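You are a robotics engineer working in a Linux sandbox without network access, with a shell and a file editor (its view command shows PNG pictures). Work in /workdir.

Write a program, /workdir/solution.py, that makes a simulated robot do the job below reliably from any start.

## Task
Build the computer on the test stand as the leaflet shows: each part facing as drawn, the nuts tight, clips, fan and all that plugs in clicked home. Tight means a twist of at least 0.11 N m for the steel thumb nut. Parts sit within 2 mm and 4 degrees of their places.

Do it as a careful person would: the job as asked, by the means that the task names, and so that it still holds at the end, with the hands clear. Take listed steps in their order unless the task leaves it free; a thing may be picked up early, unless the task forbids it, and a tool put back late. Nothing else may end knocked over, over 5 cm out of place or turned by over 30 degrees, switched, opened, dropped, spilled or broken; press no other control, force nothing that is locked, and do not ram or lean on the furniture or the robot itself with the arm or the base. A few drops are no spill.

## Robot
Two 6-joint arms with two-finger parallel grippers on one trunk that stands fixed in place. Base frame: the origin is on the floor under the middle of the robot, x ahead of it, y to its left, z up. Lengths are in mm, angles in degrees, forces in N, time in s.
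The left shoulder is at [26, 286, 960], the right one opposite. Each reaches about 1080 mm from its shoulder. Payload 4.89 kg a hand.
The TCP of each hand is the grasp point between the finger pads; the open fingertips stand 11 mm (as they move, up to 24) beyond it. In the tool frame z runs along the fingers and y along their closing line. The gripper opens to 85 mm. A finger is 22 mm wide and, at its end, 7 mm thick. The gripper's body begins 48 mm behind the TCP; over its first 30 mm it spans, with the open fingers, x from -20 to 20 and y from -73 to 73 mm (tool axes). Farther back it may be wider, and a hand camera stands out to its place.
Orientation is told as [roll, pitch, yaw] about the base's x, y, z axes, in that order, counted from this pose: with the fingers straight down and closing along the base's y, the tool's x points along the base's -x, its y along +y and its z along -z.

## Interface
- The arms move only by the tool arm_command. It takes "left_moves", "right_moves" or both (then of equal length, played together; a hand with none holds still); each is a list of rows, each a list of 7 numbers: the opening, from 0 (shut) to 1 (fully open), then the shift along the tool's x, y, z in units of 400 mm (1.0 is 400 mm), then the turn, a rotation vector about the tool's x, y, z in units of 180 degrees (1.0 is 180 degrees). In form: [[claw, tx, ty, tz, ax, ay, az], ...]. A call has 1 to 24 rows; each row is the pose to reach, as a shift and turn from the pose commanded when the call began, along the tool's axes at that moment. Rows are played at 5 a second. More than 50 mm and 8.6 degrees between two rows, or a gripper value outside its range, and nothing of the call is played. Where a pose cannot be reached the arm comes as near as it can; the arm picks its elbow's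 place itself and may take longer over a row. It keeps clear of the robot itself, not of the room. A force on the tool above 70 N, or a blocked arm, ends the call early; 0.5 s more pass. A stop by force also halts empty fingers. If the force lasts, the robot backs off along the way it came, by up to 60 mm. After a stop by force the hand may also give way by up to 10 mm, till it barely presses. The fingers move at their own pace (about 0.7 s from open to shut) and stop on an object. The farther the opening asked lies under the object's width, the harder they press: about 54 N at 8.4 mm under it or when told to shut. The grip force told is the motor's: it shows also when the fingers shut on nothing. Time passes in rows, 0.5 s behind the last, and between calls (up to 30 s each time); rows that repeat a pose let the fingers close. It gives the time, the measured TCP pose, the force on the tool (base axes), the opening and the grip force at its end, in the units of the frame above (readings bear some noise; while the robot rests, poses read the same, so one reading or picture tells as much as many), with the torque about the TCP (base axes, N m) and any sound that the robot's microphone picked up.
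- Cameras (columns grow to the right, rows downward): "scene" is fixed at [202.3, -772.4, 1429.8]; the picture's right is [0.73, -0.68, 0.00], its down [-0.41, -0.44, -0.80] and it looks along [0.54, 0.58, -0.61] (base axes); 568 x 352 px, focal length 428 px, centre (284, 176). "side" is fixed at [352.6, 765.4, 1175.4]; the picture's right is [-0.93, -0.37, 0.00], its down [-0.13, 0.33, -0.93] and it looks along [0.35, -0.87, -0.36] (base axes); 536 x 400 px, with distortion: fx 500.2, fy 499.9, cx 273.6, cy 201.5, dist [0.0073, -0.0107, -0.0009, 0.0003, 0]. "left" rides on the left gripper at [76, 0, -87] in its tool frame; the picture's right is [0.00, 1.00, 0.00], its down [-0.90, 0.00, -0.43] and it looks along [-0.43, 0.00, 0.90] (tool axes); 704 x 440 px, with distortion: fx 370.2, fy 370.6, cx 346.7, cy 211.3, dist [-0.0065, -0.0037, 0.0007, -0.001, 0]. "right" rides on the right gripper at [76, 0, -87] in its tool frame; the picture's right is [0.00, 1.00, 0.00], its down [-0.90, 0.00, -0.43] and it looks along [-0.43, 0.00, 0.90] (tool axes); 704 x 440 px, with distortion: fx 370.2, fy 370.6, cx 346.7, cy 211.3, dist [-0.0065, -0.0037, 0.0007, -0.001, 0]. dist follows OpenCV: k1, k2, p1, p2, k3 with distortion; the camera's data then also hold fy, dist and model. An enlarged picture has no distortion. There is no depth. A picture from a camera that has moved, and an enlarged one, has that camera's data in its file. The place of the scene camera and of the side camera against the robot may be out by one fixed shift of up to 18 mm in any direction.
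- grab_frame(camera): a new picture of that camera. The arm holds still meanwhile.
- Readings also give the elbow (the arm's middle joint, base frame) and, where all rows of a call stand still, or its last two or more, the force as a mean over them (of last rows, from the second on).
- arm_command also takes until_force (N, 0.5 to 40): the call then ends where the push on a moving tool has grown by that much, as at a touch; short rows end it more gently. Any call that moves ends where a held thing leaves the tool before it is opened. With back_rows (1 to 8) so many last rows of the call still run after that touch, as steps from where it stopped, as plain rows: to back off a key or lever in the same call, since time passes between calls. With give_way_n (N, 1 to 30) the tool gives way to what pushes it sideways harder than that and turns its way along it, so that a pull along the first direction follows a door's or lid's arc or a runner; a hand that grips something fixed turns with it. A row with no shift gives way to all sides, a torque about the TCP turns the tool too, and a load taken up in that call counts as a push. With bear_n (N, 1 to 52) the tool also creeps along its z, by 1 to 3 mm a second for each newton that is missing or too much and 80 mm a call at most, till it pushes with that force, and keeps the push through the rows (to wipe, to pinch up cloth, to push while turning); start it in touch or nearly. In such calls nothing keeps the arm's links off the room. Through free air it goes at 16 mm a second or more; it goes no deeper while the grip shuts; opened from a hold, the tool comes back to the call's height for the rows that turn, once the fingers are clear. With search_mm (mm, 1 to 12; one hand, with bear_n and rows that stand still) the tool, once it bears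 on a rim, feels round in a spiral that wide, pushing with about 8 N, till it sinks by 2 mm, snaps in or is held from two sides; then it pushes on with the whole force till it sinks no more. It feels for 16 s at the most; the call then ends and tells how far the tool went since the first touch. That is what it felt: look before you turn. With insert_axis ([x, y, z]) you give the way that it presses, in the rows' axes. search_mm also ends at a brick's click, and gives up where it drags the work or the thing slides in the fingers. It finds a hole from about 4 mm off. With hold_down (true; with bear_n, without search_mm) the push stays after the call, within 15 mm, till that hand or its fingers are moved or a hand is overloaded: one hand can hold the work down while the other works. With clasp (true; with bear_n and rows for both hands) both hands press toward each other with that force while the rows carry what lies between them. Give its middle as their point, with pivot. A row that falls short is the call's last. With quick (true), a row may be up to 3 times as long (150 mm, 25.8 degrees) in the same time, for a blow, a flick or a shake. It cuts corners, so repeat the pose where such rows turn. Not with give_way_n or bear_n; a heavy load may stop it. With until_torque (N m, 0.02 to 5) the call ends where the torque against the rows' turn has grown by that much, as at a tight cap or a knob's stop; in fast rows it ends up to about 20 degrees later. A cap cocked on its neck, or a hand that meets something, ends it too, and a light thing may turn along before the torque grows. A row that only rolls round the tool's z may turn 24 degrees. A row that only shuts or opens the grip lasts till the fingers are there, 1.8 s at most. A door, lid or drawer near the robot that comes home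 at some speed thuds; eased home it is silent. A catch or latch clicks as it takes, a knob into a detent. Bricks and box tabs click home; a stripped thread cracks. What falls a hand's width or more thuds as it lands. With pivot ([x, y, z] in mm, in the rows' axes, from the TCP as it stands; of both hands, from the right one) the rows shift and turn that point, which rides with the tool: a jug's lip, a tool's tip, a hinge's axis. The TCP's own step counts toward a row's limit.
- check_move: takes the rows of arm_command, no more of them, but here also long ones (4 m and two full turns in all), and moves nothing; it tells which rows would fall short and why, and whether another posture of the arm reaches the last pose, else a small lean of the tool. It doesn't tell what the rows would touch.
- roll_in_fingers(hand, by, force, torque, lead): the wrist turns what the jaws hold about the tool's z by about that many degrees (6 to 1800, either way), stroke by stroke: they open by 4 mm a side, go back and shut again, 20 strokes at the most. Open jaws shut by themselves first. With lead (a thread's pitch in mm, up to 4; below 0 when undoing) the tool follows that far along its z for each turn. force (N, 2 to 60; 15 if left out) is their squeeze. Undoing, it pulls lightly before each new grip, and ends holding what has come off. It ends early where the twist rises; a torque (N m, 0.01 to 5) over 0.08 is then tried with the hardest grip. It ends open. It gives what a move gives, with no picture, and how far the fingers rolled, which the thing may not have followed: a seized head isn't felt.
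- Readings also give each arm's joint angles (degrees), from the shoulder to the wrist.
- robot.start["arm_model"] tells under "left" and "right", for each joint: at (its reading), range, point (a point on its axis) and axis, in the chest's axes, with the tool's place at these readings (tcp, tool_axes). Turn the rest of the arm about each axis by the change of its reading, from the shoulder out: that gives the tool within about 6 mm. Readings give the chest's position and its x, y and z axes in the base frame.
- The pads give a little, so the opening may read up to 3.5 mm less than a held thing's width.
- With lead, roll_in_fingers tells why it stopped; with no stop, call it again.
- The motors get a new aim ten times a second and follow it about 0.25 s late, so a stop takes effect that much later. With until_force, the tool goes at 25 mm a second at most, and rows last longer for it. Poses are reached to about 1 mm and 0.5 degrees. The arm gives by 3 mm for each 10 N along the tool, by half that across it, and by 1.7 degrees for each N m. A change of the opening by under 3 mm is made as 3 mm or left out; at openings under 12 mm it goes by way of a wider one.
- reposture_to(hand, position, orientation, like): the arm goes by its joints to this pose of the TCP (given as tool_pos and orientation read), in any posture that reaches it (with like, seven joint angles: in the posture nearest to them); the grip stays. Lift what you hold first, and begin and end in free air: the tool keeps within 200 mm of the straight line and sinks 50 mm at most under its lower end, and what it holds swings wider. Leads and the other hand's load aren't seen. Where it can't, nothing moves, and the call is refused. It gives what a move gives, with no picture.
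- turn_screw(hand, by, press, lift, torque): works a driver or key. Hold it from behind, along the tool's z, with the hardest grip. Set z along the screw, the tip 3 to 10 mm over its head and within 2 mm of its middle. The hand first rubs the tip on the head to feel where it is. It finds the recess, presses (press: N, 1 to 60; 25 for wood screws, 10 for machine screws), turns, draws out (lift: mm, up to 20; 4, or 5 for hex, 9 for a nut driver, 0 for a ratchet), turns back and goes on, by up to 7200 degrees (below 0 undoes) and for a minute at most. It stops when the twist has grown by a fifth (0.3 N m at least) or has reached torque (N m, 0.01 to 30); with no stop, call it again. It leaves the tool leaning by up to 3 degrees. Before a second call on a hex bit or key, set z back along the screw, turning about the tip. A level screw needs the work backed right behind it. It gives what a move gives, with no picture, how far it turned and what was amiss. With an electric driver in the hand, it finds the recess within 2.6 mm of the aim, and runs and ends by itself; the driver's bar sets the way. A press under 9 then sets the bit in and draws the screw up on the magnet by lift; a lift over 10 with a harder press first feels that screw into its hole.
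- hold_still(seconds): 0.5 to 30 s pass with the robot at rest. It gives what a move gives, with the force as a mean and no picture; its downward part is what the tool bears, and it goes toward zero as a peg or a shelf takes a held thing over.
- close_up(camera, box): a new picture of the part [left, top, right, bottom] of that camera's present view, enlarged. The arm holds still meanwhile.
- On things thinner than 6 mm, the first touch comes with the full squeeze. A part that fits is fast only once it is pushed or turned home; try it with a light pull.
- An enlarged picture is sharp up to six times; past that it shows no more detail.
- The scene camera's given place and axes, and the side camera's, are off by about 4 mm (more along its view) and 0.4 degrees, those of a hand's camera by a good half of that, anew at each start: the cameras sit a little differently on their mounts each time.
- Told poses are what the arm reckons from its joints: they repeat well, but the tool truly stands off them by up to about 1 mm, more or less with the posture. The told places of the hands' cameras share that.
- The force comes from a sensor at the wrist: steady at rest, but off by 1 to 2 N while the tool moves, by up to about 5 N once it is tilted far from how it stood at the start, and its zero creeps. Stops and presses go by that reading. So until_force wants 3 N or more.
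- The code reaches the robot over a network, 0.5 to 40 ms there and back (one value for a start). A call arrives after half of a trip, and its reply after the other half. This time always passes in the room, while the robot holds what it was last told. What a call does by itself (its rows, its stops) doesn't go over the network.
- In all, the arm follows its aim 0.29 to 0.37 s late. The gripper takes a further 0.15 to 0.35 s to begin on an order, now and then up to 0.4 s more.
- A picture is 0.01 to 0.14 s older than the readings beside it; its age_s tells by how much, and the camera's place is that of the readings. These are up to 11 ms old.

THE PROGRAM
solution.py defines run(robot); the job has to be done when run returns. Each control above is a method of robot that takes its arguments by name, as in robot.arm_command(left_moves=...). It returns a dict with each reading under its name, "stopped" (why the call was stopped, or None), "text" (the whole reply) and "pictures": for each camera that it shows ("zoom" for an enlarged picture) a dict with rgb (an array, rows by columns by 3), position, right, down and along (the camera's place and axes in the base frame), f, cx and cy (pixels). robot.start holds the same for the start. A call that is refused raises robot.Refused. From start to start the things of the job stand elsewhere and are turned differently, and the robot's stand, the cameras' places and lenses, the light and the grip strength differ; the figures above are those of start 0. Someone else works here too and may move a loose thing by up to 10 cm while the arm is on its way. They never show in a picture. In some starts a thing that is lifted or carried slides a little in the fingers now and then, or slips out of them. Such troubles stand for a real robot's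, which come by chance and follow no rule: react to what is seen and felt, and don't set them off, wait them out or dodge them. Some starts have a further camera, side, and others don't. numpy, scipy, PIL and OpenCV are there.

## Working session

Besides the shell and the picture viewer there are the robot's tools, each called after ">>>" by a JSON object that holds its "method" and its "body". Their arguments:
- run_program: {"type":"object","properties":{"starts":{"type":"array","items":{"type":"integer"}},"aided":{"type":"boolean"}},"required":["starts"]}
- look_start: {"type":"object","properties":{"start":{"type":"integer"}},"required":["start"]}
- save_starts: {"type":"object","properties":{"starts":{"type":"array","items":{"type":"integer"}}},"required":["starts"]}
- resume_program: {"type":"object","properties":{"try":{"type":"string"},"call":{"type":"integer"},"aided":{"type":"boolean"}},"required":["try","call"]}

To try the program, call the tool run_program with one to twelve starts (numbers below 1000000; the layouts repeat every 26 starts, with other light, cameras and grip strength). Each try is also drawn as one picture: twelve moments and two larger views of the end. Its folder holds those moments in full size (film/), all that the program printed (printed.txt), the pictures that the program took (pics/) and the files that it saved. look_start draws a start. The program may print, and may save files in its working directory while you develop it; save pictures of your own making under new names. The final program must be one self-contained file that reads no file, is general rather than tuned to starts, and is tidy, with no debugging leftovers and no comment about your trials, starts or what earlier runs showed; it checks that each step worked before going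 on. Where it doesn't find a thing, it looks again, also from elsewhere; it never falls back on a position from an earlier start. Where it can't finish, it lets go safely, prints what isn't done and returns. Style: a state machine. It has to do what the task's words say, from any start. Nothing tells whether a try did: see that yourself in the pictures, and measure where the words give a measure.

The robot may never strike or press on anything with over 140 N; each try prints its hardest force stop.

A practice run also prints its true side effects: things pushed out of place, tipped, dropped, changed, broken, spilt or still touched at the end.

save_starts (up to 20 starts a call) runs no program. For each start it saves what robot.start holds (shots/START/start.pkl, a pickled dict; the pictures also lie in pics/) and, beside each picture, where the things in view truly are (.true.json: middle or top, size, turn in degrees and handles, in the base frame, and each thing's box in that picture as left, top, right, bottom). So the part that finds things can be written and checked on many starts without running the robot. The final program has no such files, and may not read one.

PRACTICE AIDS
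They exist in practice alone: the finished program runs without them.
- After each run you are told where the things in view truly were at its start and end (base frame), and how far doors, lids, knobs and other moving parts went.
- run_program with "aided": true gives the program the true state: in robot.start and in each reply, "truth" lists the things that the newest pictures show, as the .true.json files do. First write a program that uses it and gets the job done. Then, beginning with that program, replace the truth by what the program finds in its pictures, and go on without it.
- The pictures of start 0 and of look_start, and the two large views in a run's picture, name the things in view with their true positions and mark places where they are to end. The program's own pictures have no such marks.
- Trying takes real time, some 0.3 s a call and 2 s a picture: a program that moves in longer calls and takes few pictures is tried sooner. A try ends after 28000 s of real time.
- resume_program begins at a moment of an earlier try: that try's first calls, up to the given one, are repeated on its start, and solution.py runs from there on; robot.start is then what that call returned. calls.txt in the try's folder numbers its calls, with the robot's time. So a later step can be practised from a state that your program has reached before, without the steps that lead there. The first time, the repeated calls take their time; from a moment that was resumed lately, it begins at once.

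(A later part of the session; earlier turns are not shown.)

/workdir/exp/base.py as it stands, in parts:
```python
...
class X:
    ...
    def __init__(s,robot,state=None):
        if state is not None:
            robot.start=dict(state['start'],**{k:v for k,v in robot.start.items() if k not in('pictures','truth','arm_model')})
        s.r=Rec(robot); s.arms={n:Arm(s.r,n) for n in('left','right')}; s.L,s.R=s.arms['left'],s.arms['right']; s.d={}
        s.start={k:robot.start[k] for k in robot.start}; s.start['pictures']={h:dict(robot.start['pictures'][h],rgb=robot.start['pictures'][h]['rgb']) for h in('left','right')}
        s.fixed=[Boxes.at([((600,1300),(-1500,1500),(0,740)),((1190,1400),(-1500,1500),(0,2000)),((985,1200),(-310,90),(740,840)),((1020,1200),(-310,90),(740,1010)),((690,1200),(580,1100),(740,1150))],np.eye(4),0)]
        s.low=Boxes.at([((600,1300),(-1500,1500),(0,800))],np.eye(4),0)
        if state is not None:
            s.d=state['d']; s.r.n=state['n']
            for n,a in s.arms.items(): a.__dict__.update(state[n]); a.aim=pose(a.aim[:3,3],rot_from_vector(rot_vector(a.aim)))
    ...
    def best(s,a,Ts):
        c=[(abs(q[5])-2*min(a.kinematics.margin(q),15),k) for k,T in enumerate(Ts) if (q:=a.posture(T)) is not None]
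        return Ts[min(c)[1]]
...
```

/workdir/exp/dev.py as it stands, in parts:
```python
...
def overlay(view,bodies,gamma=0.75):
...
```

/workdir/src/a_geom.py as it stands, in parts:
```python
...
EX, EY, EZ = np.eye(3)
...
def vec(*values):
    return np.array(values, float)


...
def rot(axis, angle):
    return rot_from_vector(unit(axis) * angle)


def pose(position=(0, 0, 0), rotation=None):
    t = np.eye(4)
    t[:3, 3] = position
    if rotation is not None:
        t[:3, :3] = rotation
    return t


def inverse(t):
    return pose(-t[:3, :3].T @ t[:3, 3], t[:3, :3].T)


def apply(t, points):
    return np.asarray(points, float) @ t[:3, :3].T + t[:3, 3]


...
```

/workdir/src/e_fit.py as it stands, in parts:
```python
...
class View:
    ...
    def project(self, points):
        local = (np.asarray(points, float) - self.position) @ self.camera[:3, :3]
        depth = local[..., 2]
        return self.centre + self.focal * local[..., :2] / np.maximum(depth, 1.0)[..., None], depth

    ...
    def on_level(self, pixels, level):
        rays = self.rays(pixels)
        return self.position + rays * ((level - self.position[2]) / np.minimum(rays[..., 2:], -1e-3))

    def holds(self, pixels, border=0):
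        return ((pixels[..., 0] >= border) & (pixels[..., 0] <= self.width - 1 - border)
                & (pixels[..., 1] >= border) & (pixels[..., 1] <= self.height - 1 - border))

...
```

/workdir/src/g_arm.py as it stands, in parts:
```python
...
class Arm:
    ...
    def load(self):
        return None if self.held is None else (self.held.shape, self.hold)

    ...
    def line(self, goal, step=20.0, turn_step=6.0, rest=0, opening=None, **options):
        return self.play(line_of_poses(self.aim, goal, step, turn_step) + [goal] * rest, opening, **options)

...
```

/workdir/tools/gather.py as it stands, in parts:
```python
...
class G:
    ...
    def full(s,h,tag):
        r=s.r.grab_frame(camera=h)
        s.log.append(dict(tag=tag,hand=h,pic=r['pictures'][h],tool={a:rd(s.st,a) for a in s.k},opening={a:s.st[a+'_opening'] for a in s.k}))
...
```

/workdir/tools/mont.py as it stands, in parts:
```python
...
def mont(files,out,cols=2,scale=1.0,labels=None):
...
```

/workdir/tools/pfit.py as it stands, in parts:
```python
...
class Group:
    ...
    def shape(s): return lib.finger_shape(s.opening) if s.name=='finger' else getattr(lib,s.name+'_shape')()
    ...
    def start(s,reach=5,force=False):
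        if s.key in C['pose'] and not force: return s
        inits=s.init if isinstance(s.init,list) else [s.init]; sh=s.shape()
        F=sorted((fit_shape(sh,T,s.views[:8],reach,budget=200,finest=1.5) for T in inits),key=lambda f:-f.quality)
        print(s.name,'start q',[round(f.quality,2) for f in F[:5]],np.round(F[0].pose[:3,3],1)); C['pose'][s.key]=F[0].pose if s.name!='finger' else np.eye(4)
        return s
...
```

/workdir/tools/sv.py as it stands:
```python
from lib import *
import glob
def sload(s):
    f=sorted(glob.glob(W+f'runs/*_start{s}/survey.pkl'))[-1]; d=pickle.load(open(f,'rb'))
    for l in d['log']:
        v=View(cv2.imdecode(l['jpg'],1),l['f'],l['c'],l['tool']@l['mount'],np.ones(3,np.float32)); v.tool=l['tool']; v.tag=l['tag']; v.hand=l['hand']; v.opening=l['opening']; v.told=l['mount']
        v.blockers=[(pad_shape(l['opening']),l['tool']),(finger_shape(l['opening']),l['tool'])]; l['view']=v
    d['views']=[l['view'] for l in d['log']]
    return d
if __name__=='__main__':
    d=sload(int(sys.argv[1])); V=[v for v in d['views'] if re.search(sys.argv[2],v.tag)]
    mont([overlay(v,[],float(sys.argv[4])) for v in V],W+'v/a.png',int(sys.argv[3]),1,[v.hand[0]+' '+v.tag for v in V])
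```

View /workdir/start0/pics/000_scene.png

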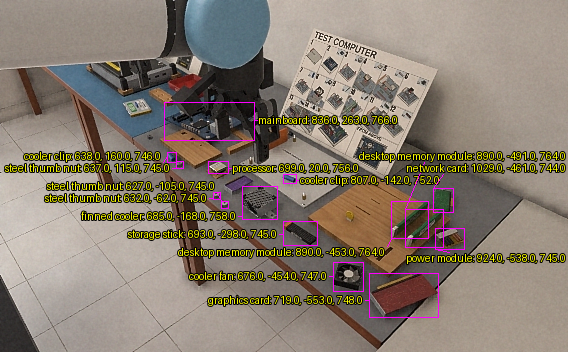

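```bash
cd /workdir && cat > tools/t_ortho.py <<'EOF'
from sv import *
def orth(s,res=1.0):
    d=sload(s); B=d['B']; Wd=B@inverse(pose([865,-120,740],rot(EZ,-90)))
    ys=np.arange(480,-720,-res); xs=np.arange(1190,570,-res)
    P=np.stack([np.repeat(xs[:,None],len(ys),1),np.repeat(ys[None],len(xs),0),np.full((len(xs),len(ys)),746.)],-1); P=apply(Wd,P)
    out=np.zeros(P.shape,np.uint8); best=np.full(P.shape[:2],-1.)
    for v in d['views']:
        if not v.tag.startswith('s'): continue
        px,dep=v.project(P); ok=v.holds(px,2)&(px[...,1]<v.height*0.72)&(dep>0)
        r=P-v.position; sc=-r[...,2]/np.linalg.norm(r,axis=2)**2*1000
        ok&=sc>best; im=cv2.remap(v.rgb,px.astype(np.float32),None,cv2.INTER_LINEAR); out[ok]=im[ok]; best[ok]=sc[ok]
    out=(255*np.clip(out[:,:,::-1]/np.median(out[150:500,200:1000].reshape(-1,3),0)[::-1]*0.5,0,1)).astype(np.uint8)
    return out
if __name__=='__main__':
    S=list(map(int,sys.argv[1:])); mont([orth(s,1.25) for s in S],W+'v/a.png',2,1,[str(s) for s in S])
EOF
cd tools && python t_ortho.py 0 1 3 9 13 17
```

```text
(no output)
```

View /workdir/v/a.png

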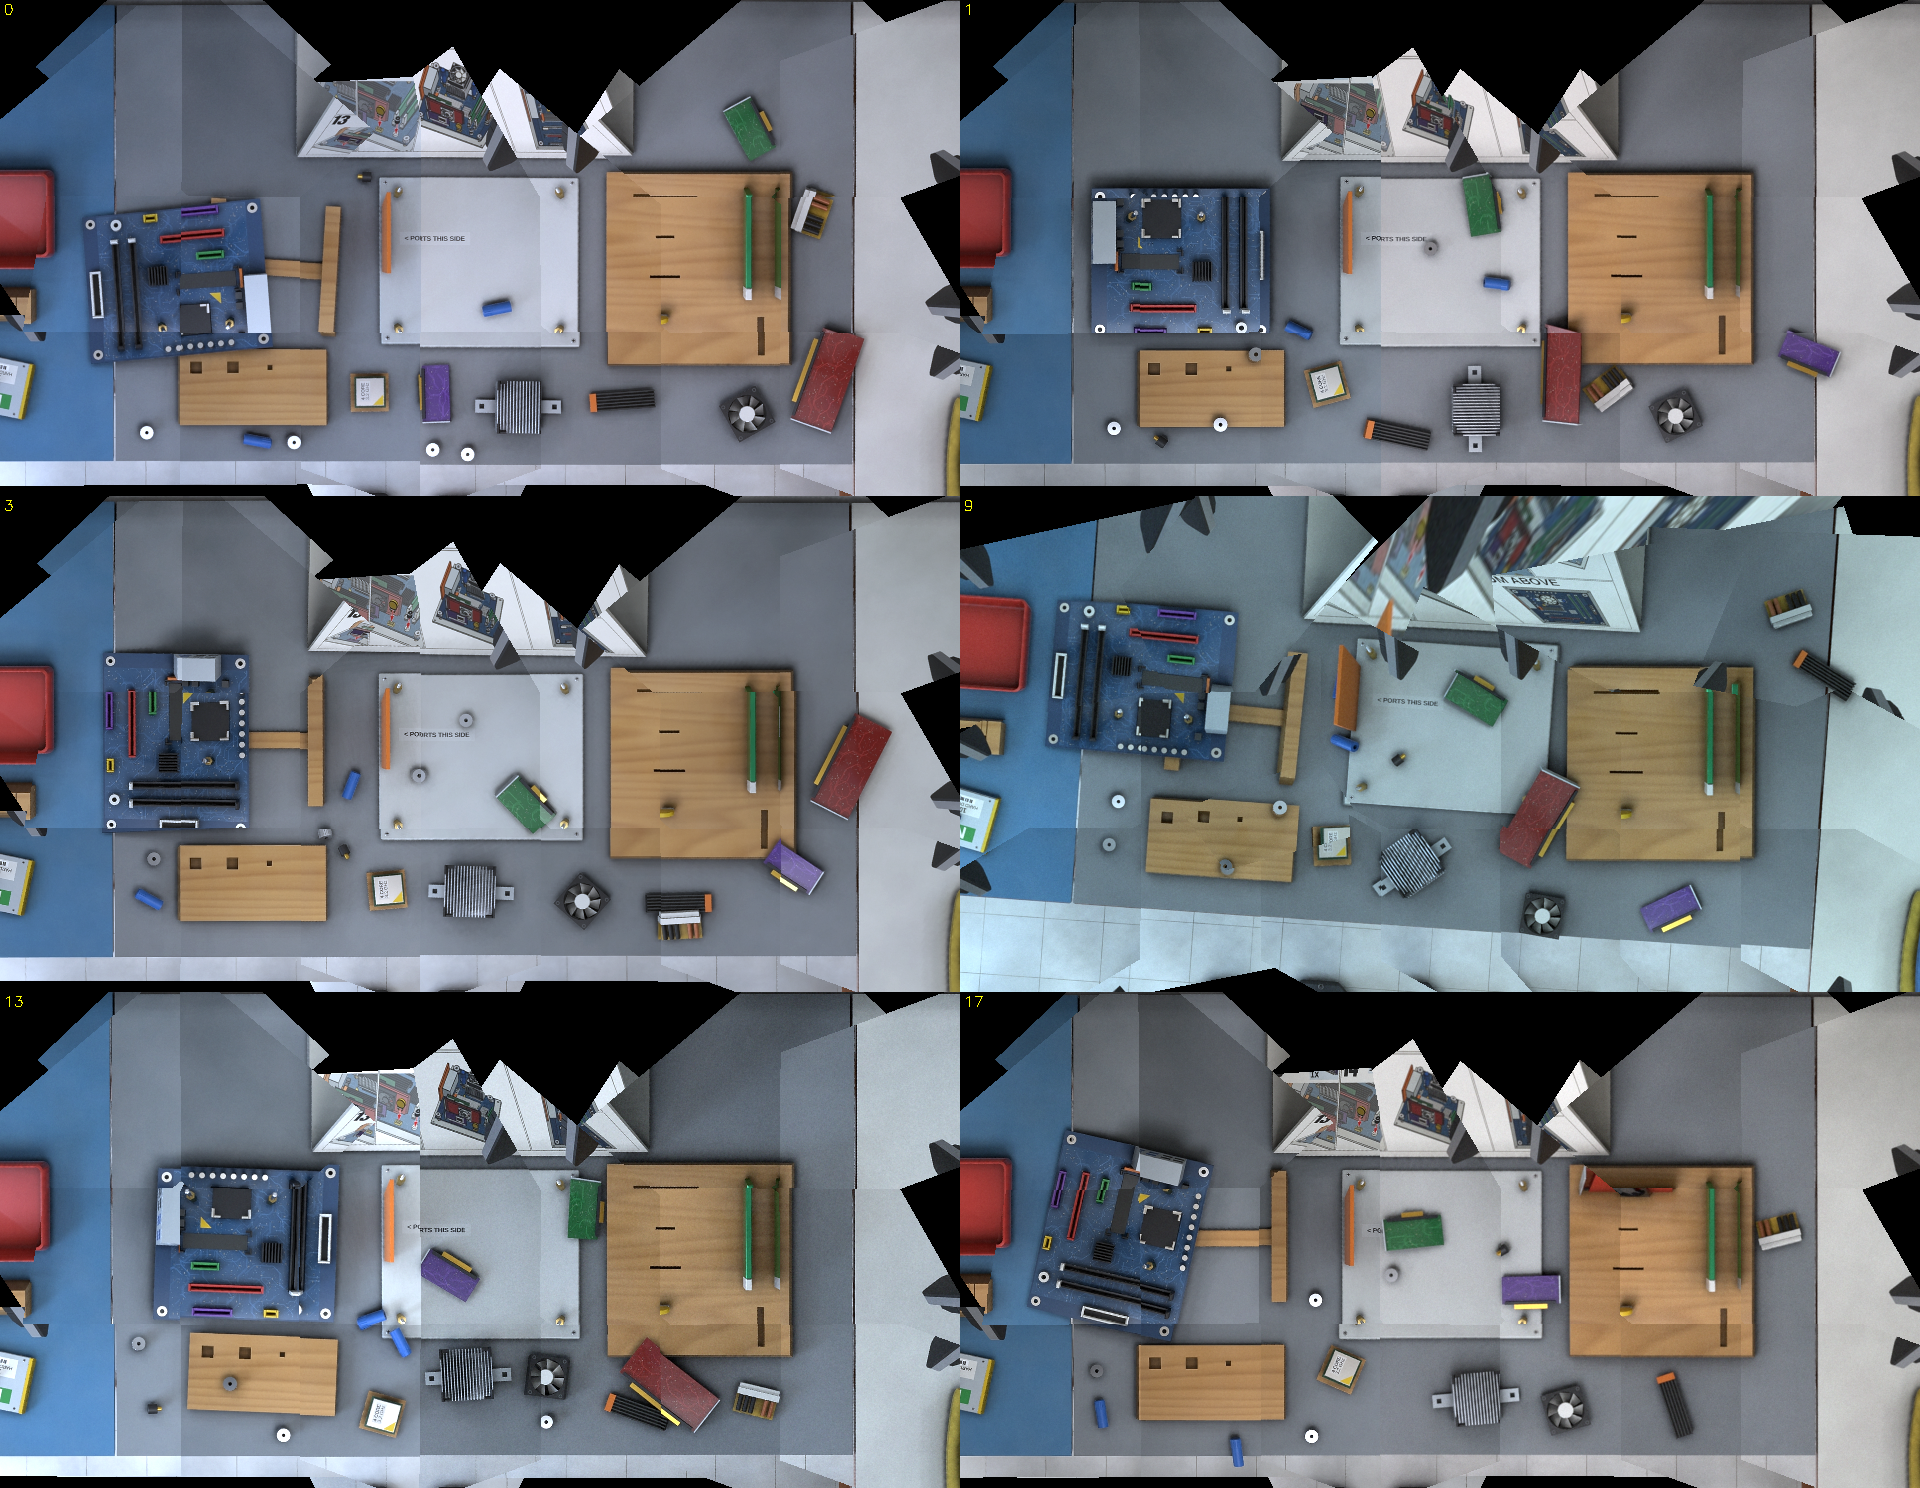

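```bash
cd /workdir/tools && cat > /tmp/o.py <<'EOF'
import sys; sys.path.insert(0,'/workdir/tools')
from t_ortho import *
for name,S in (('a',[2,4,5,6,7,8,10,11,12,14]),('b',[15,16,18,19,20,21,22,23,24,25])):
    mont([orth(s,1.25)[60:480] for s in S],W+f'v/{name}.png',2,0.9,[str(s) for s in S])
EOF
python /tmp/o.py
```

```text
(no output)
```

View /workdir/v/a.png

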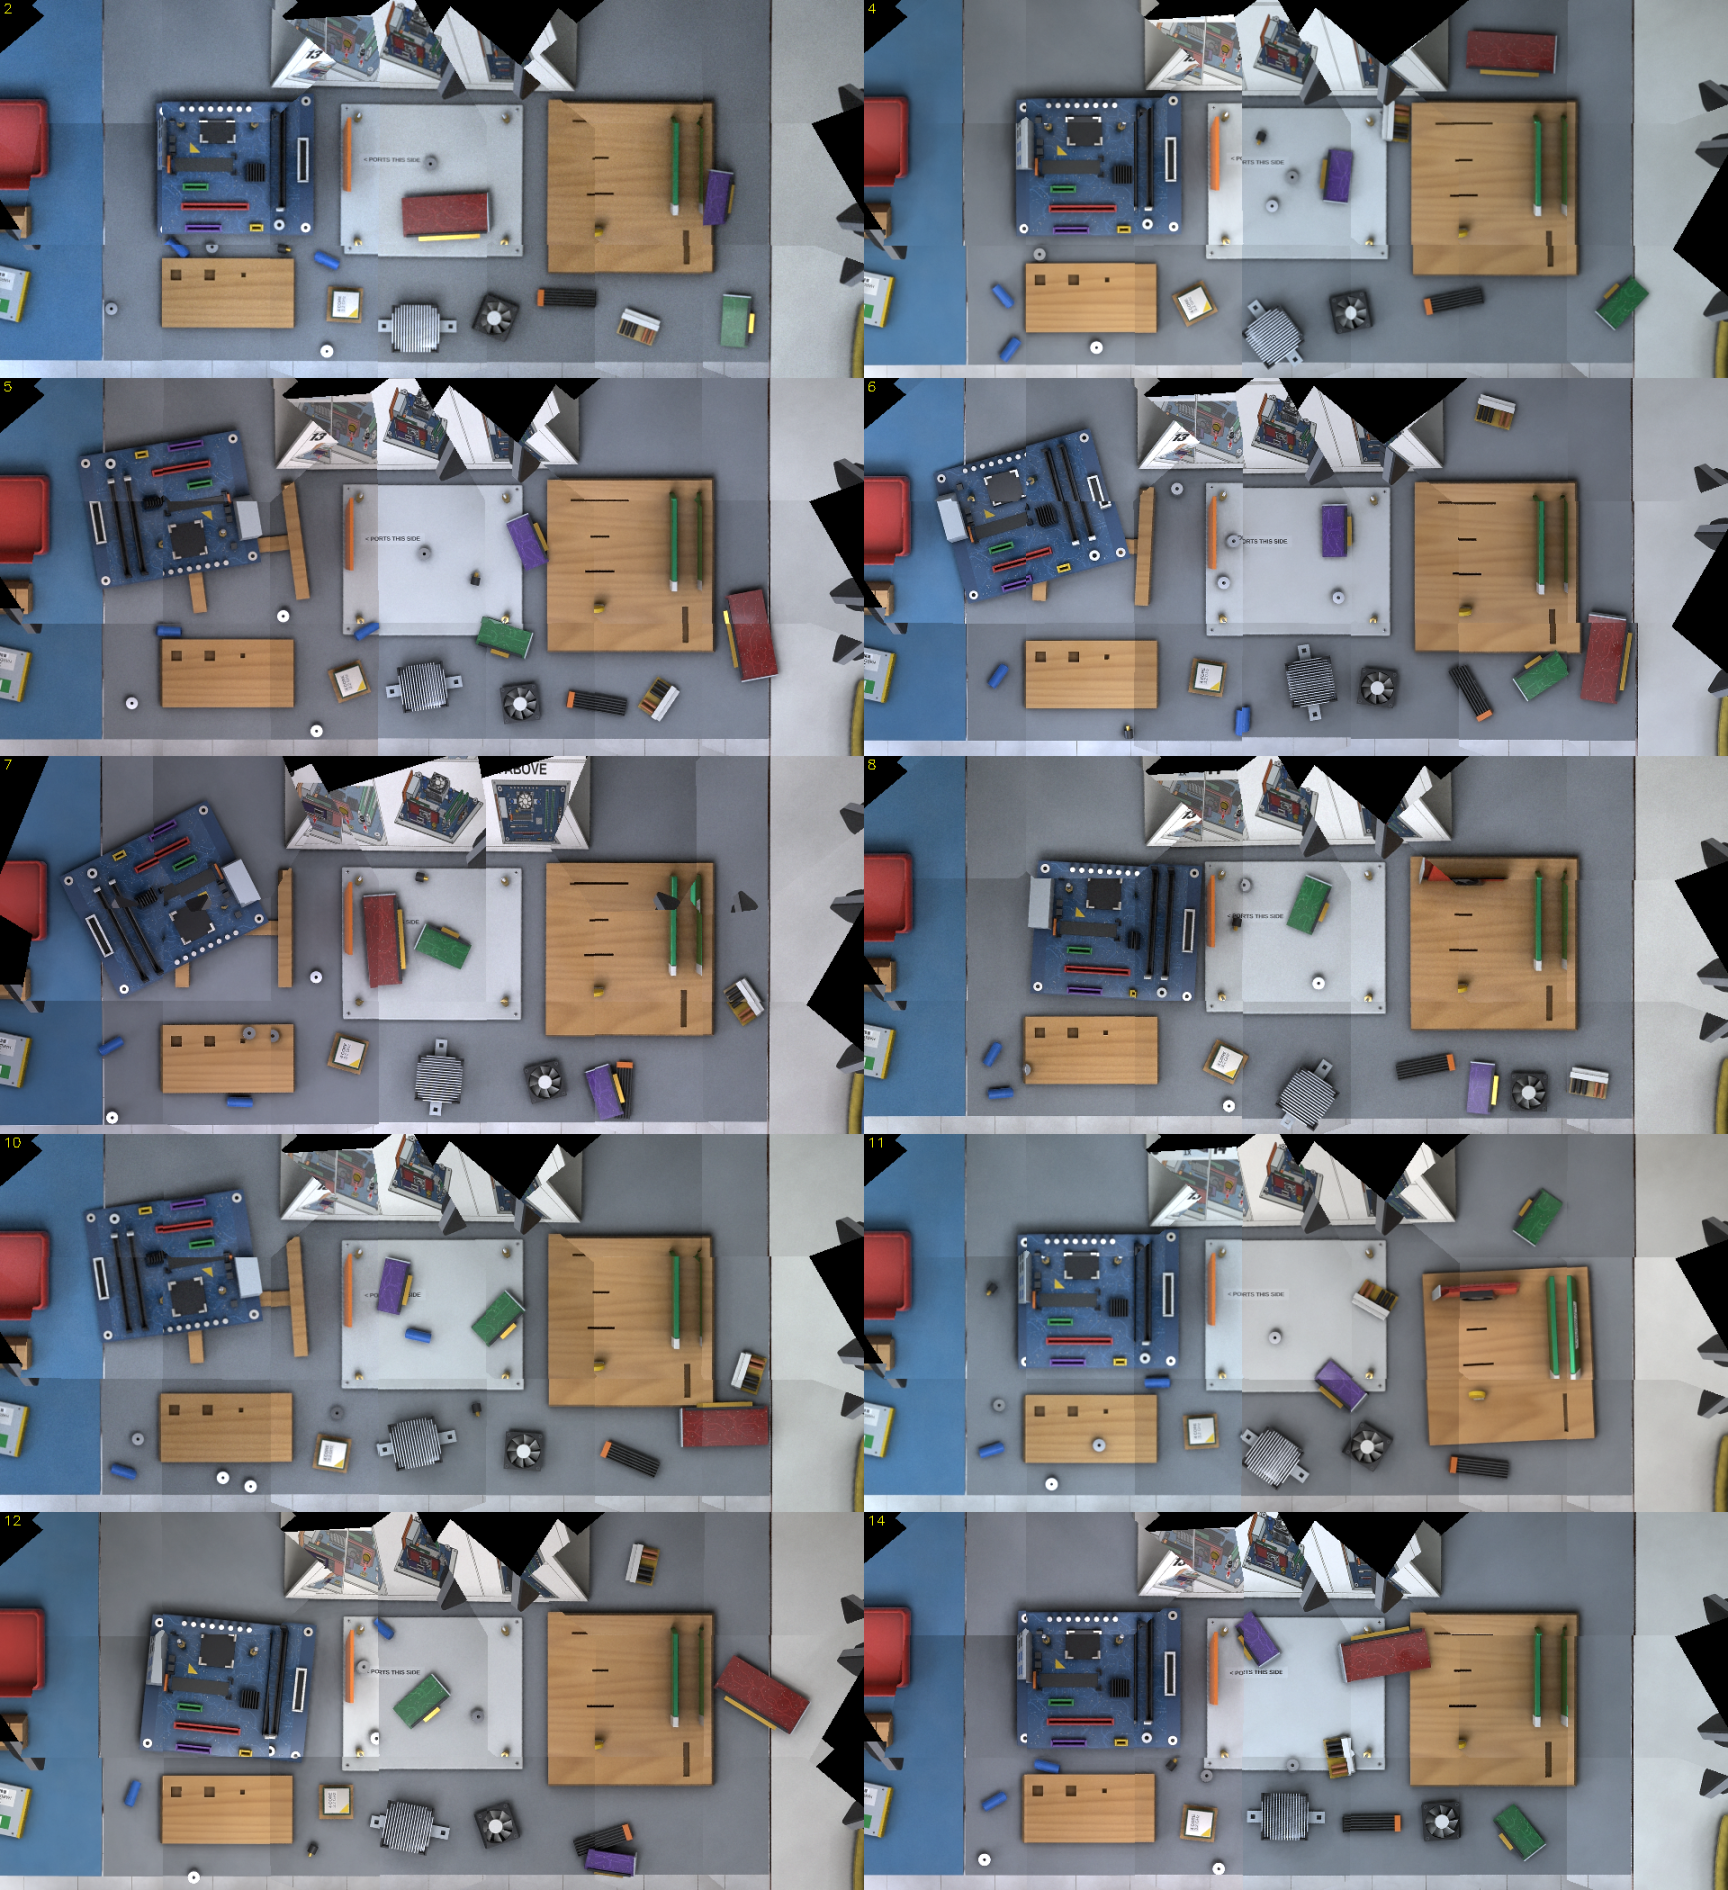

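View /workdir/v/b.png

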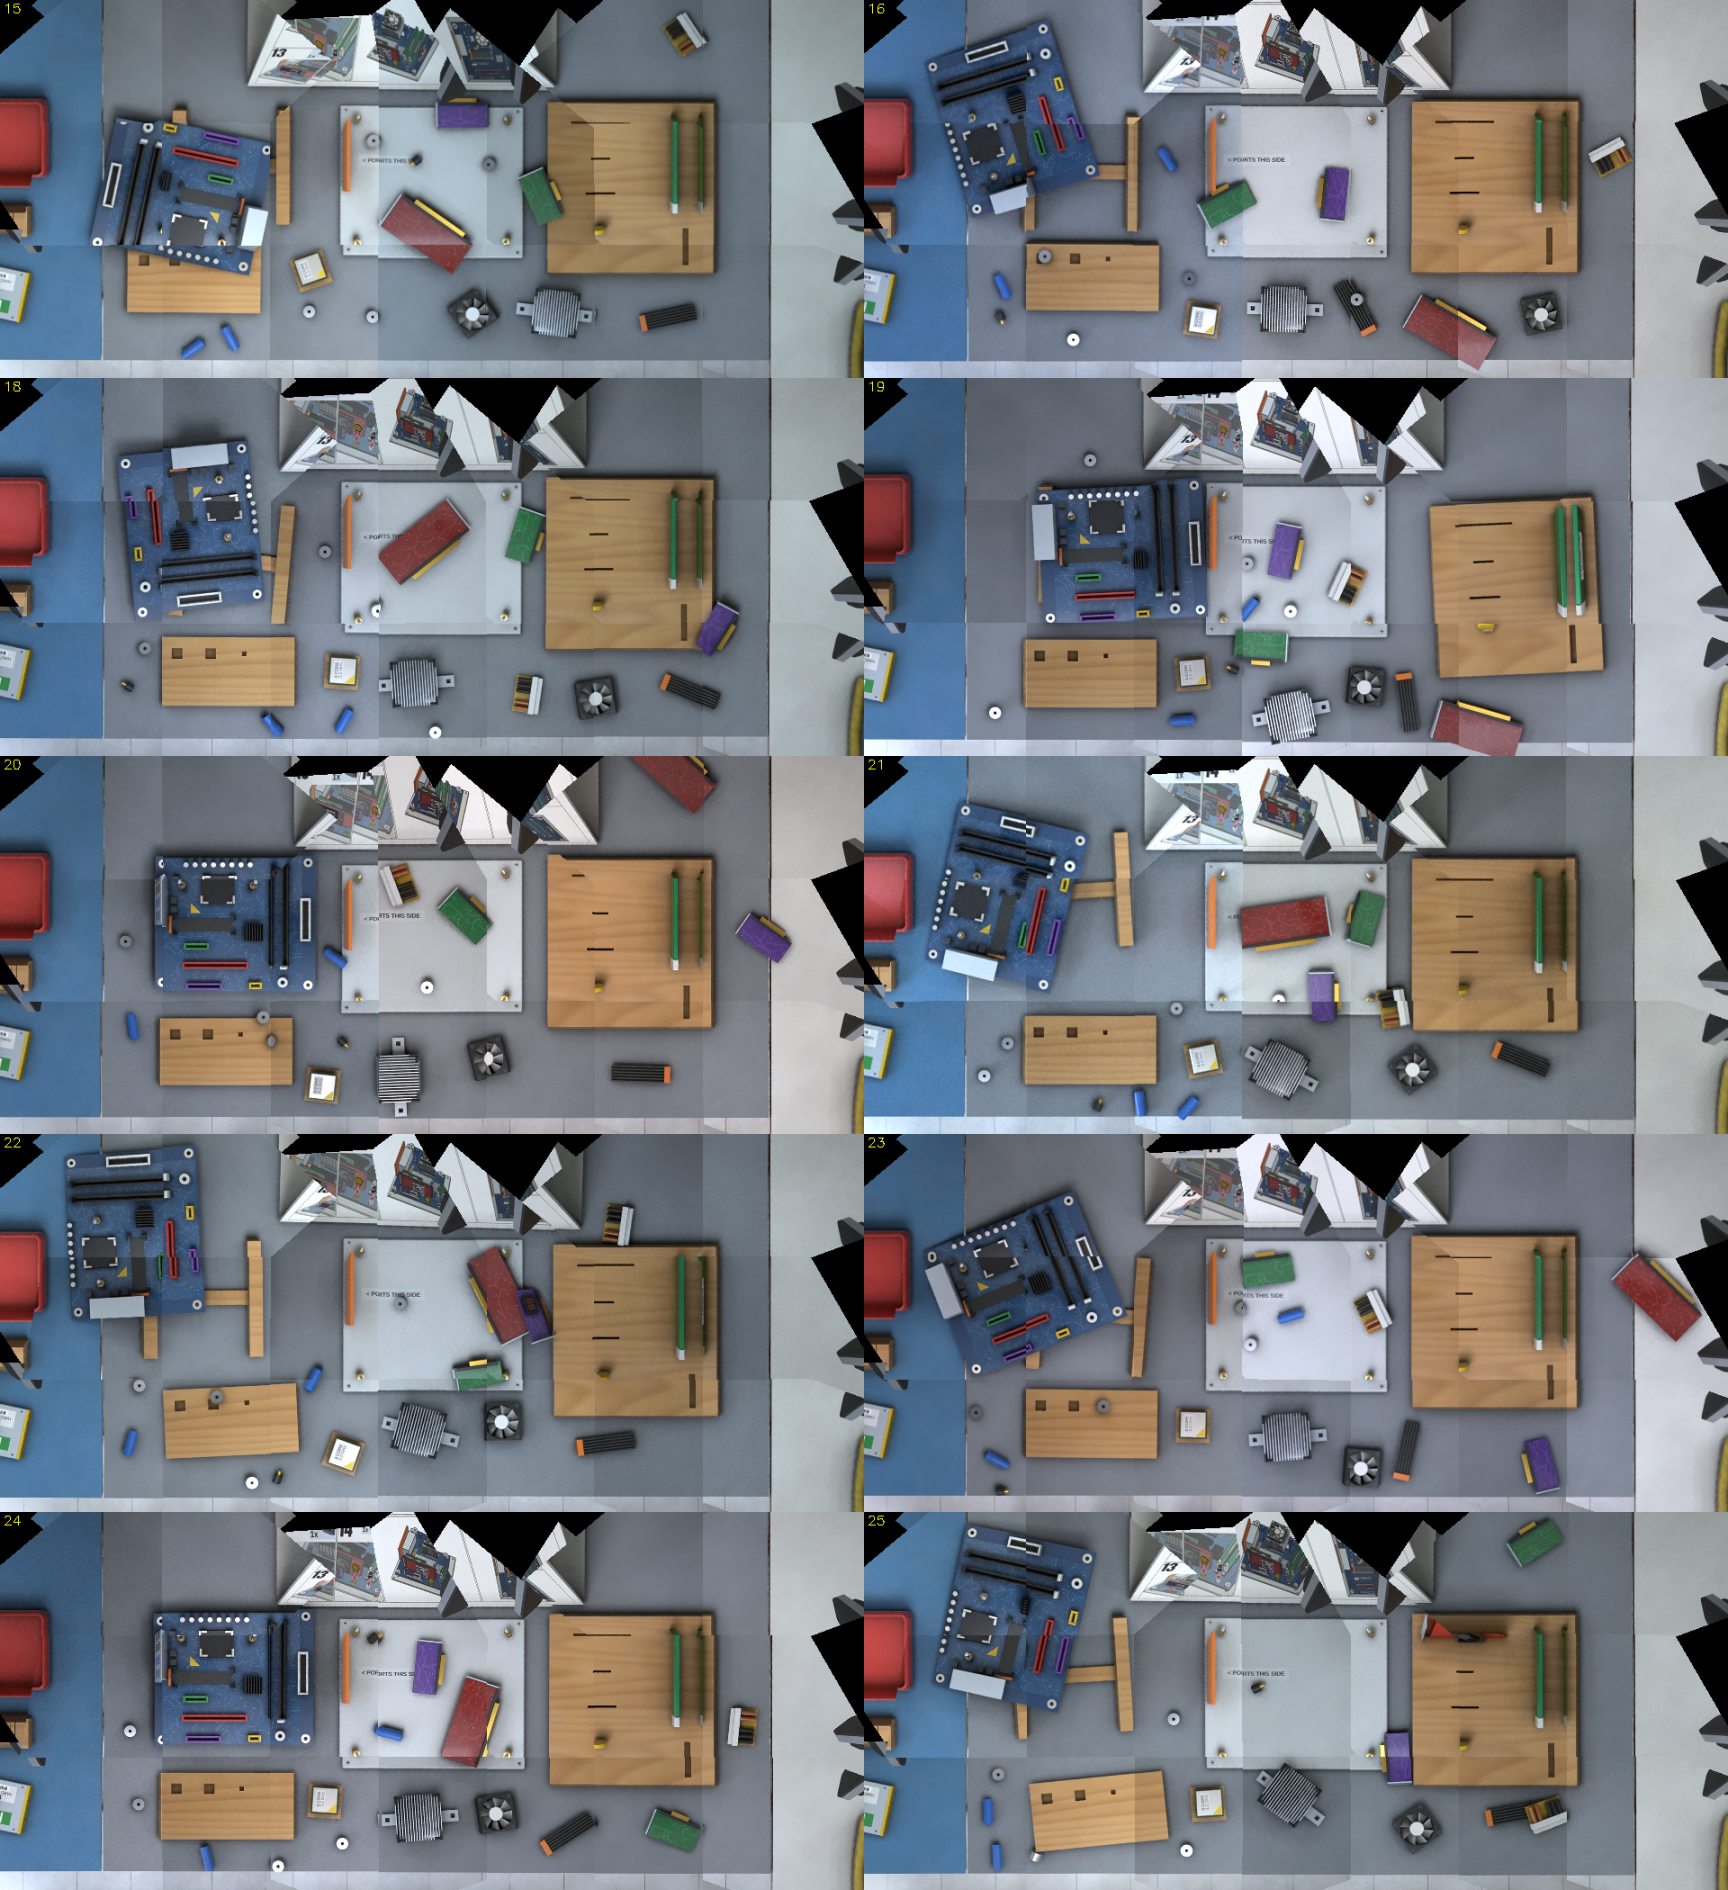

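```bash
cd /workdir/tools && cat > /tmp/o.py <<'EOF'
import sys; sys.path.insert(0,'/workdir/tools')
from sv import *
def crop(s,xr,yr,level,sc=2.5,step=20):
    d=sload(s); c=vec(np.mean(xr),np.mean(yr),level)
    ys=np.arange(yr[1],yr[0],-1/sc); xs=np.arange(xr[1],xr[0],-1/sc)
    P=np.stack([np.repeat(xs[:,None],len(ys),1),np.repeat(ys[None],len(xs),0),np.full((len(xs),len(ys)),level)],-1)
    out=np.zeros(P.shape,np.uint8); best=np.full(P.shape[:2],-1.)
    for v in d['views']:
        if not v.tag.startswith('s'): continue
        px,dep=v.project(P); ok=v.holds(px,2)&(px[...,1]<v.height*0.72)&(dep>0)
        r=P-v.position; q=-r[...,2]/np.linalg.norm(r,axis=2)**2*1000
        ok&=q>best; im=cv2.remap(v.rgb,px.astype(np.float32),None,cv2.INTER_LINEAR); out[ok]=im[ok]; best[ok]=q[ok]
    out=np.ascontiguousarray(np.clip(out[:,:,::-1]*1.2,0,255).astype(np.uint8)); o=out.copy()
    for a in np.arange(np.ceil(xr[0]/step)*step,xr[1],step):
        Y=int((xr[1]-a)*sc); cv2.line(o,(0,Y),(9999,Y),(0,255,255),1); cv2.putText(out,'%d'%a,(0,Y),0,.4,(0,0,255))
    for a in np.arange(np.ceil(yr[0]/step)*step,yr[1],step):
        X=int((yr[1]-a)*sc); cv2.line(o,(X,0),(X,9999),(0,255,255),1); cv2.putText(out,'%d'%a,(X-12,out.shape[0]-3),0,.4,(0,0,255))
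    print(d['views'][0].rgb.shape,d['views'][0].focal,d['views'][6].rgb.shape,d['views'][6].focal)
    return cv2.addWeighted(out,.8,o,.2,0)
mont([crop(22,(630,970),(-20,300),754),crop(21,(630,970),(-20,300),754),crop(0,(700,1000),(-520,-230),753.5),crop(5,(700,1000),(20,310),754)],W+'v/a.png',2,1,list('abcd'))
s=pickle.load(open(W+'shots/0/start.pkl','rb')); print(s['arm_model']['left']['range'],s['arm_model']['right']['range'])
EOF
python /tmp/o.py
```

```text
(442, 704, 3) 364.6 (442, 704, 3) 707.1
(442, 704, 3) 364.6 (442, 704, 3) 705.2
(442, 704, 3) 364.6 (442, 704, 3) 705.2
(442, 704, 3) 364.6 (442, 704, 3) 705.2
[[-170.0, 170.0], [-95.0, 112.0], [0.0, 0.0], [2.0, 164.0], [-66.0, 273.0], [-170.0, 170.0], [-175.0, 175.0]] [[-170.0, 170.0], [-95.0, 112.0], [0.0, 0.0], [2.0, 164.0], [-66.0, 273.0], [-170.0, 170.0], [-175.0, 175.0]]
```

View /workdir/v/a.png

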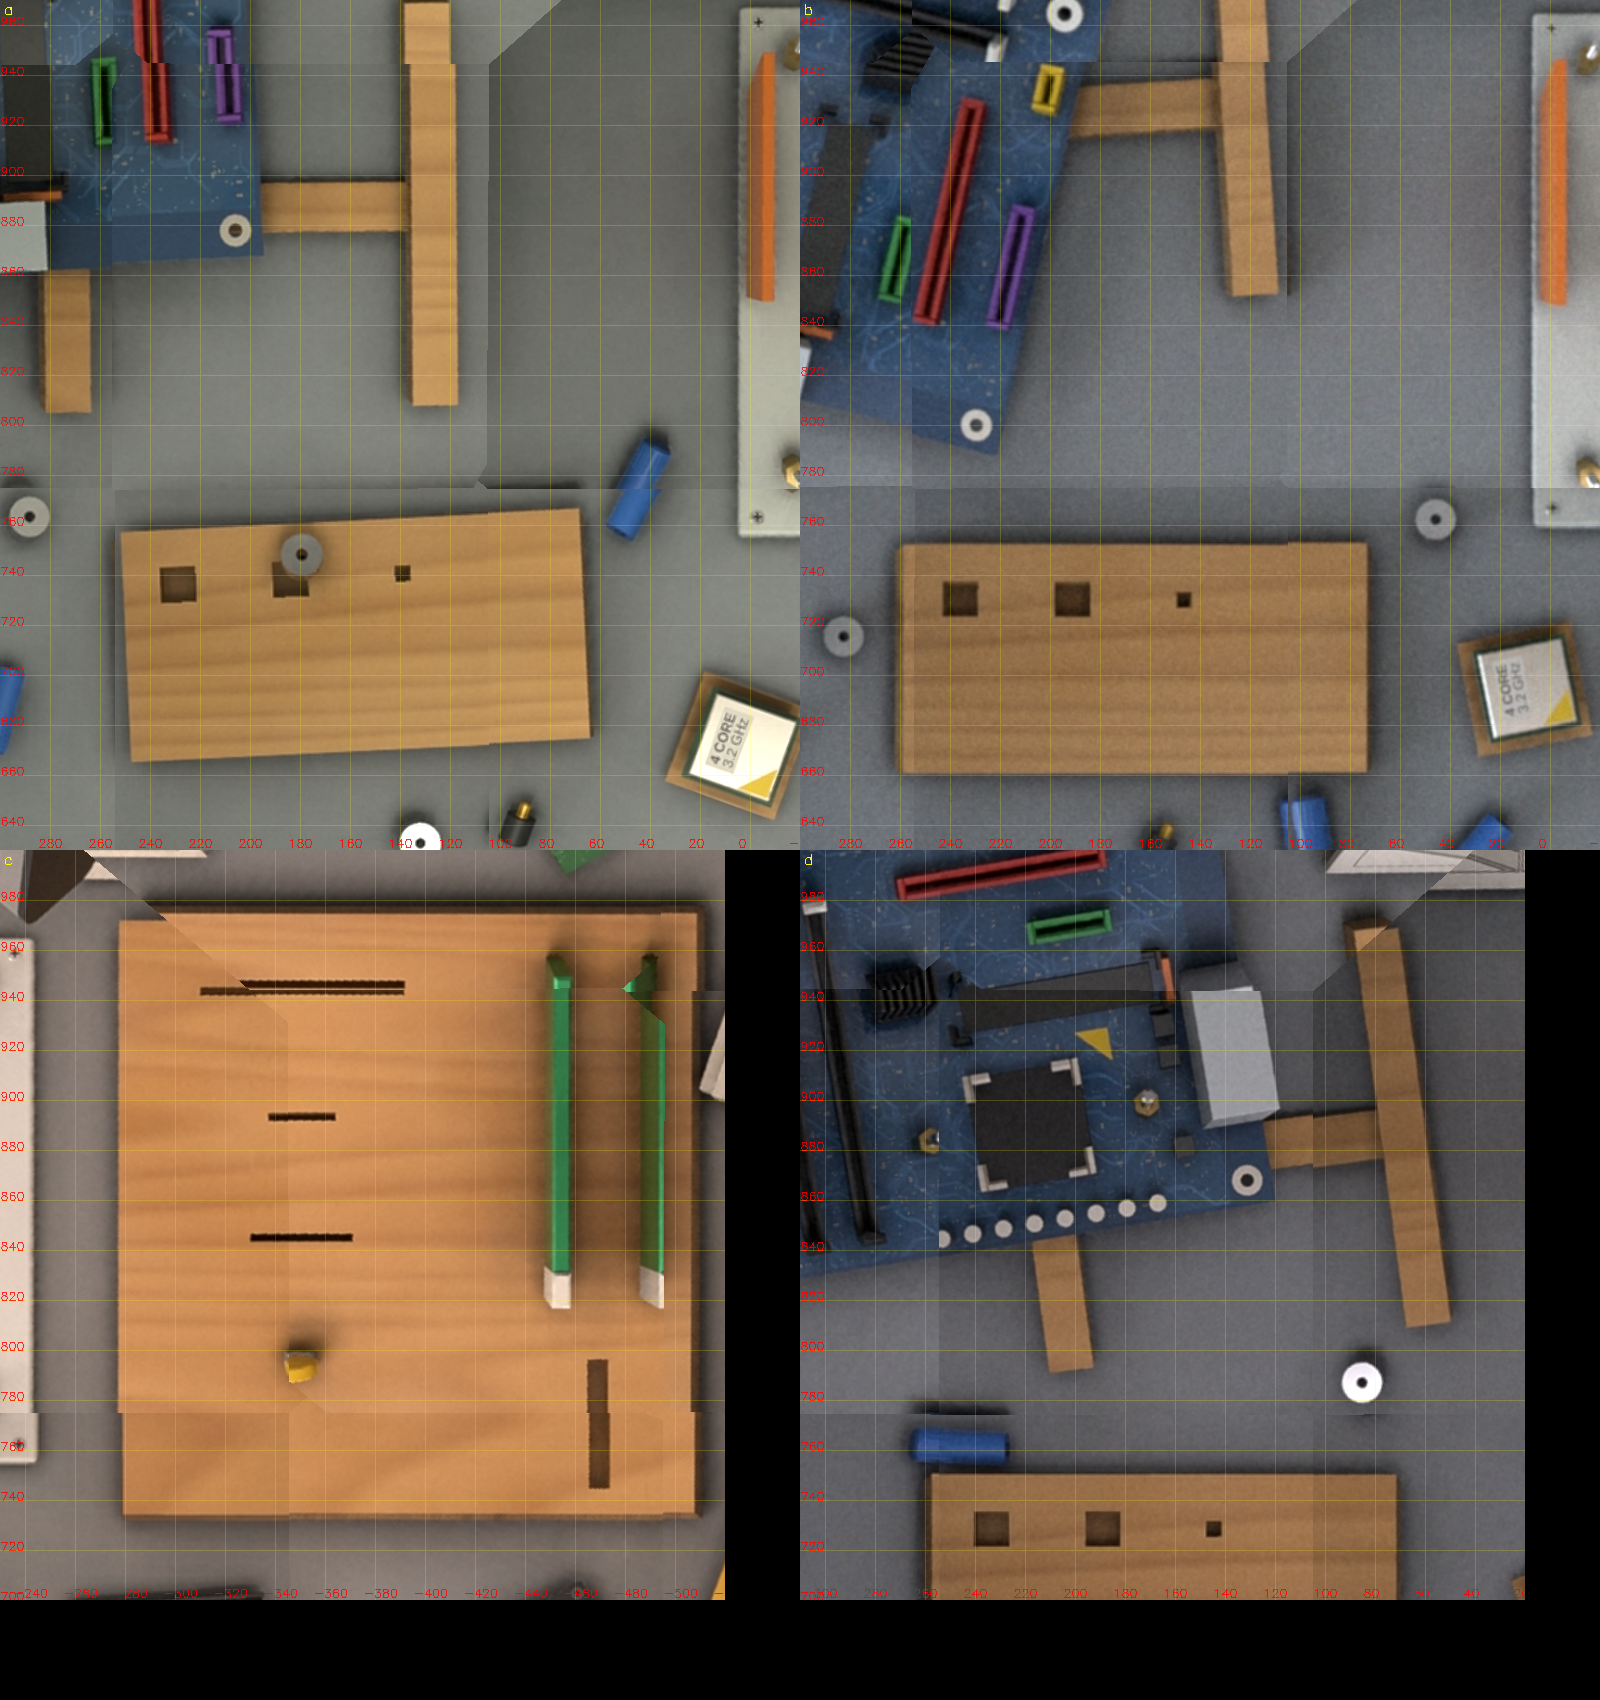

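```bash
cd /workdir/tools && cat > /tmp/o.py <<'EOF'
import sys; sys.path.insert(0,'/workdir/tools')
from sv import *
ims=[];lab=[]
for s in (0,9):
    d=sload(s)
    for v in d['views']:
        if v.tag.startswith('high'): ims.append(overlay(v,[],0.6,1)); lab.append(f'{s} {v.hand} {v.tag}'); print(np.round(v.position),np.round(v.on_level(vec(352,150),740)))
mont(ims,W+'v/a.png',3,1,lab)
EOF
python /tmp/o.py
```

```text
[ 365.  502. 1277.] [539. 660. 740.]
[ 357.  311. 1276.] [593. 343. 740.]
[ 241.  160. 1276.] [450.  54. 740.]
[ 366. -501. 1276.] [ 553. -644.  740.]
[ 357. -311. 1276.] [ 591. -321.  740.]
[ 241. -160. 1277.] [437. -33. 740.]
[ 365.  501. 1276.] [541. 661. 740.]
[ 357.  312. 1277.] [590. 342. 740.]
[ 241.  161. 1277.] [449.  53. 740.]
[ 365. -501. 1277.] [ 550. -647.  740.]
[ 356. -311. 1277.] [ 590. -321.  740.]
[ 240. -160. 1277.] [438. -36. 740.]
```

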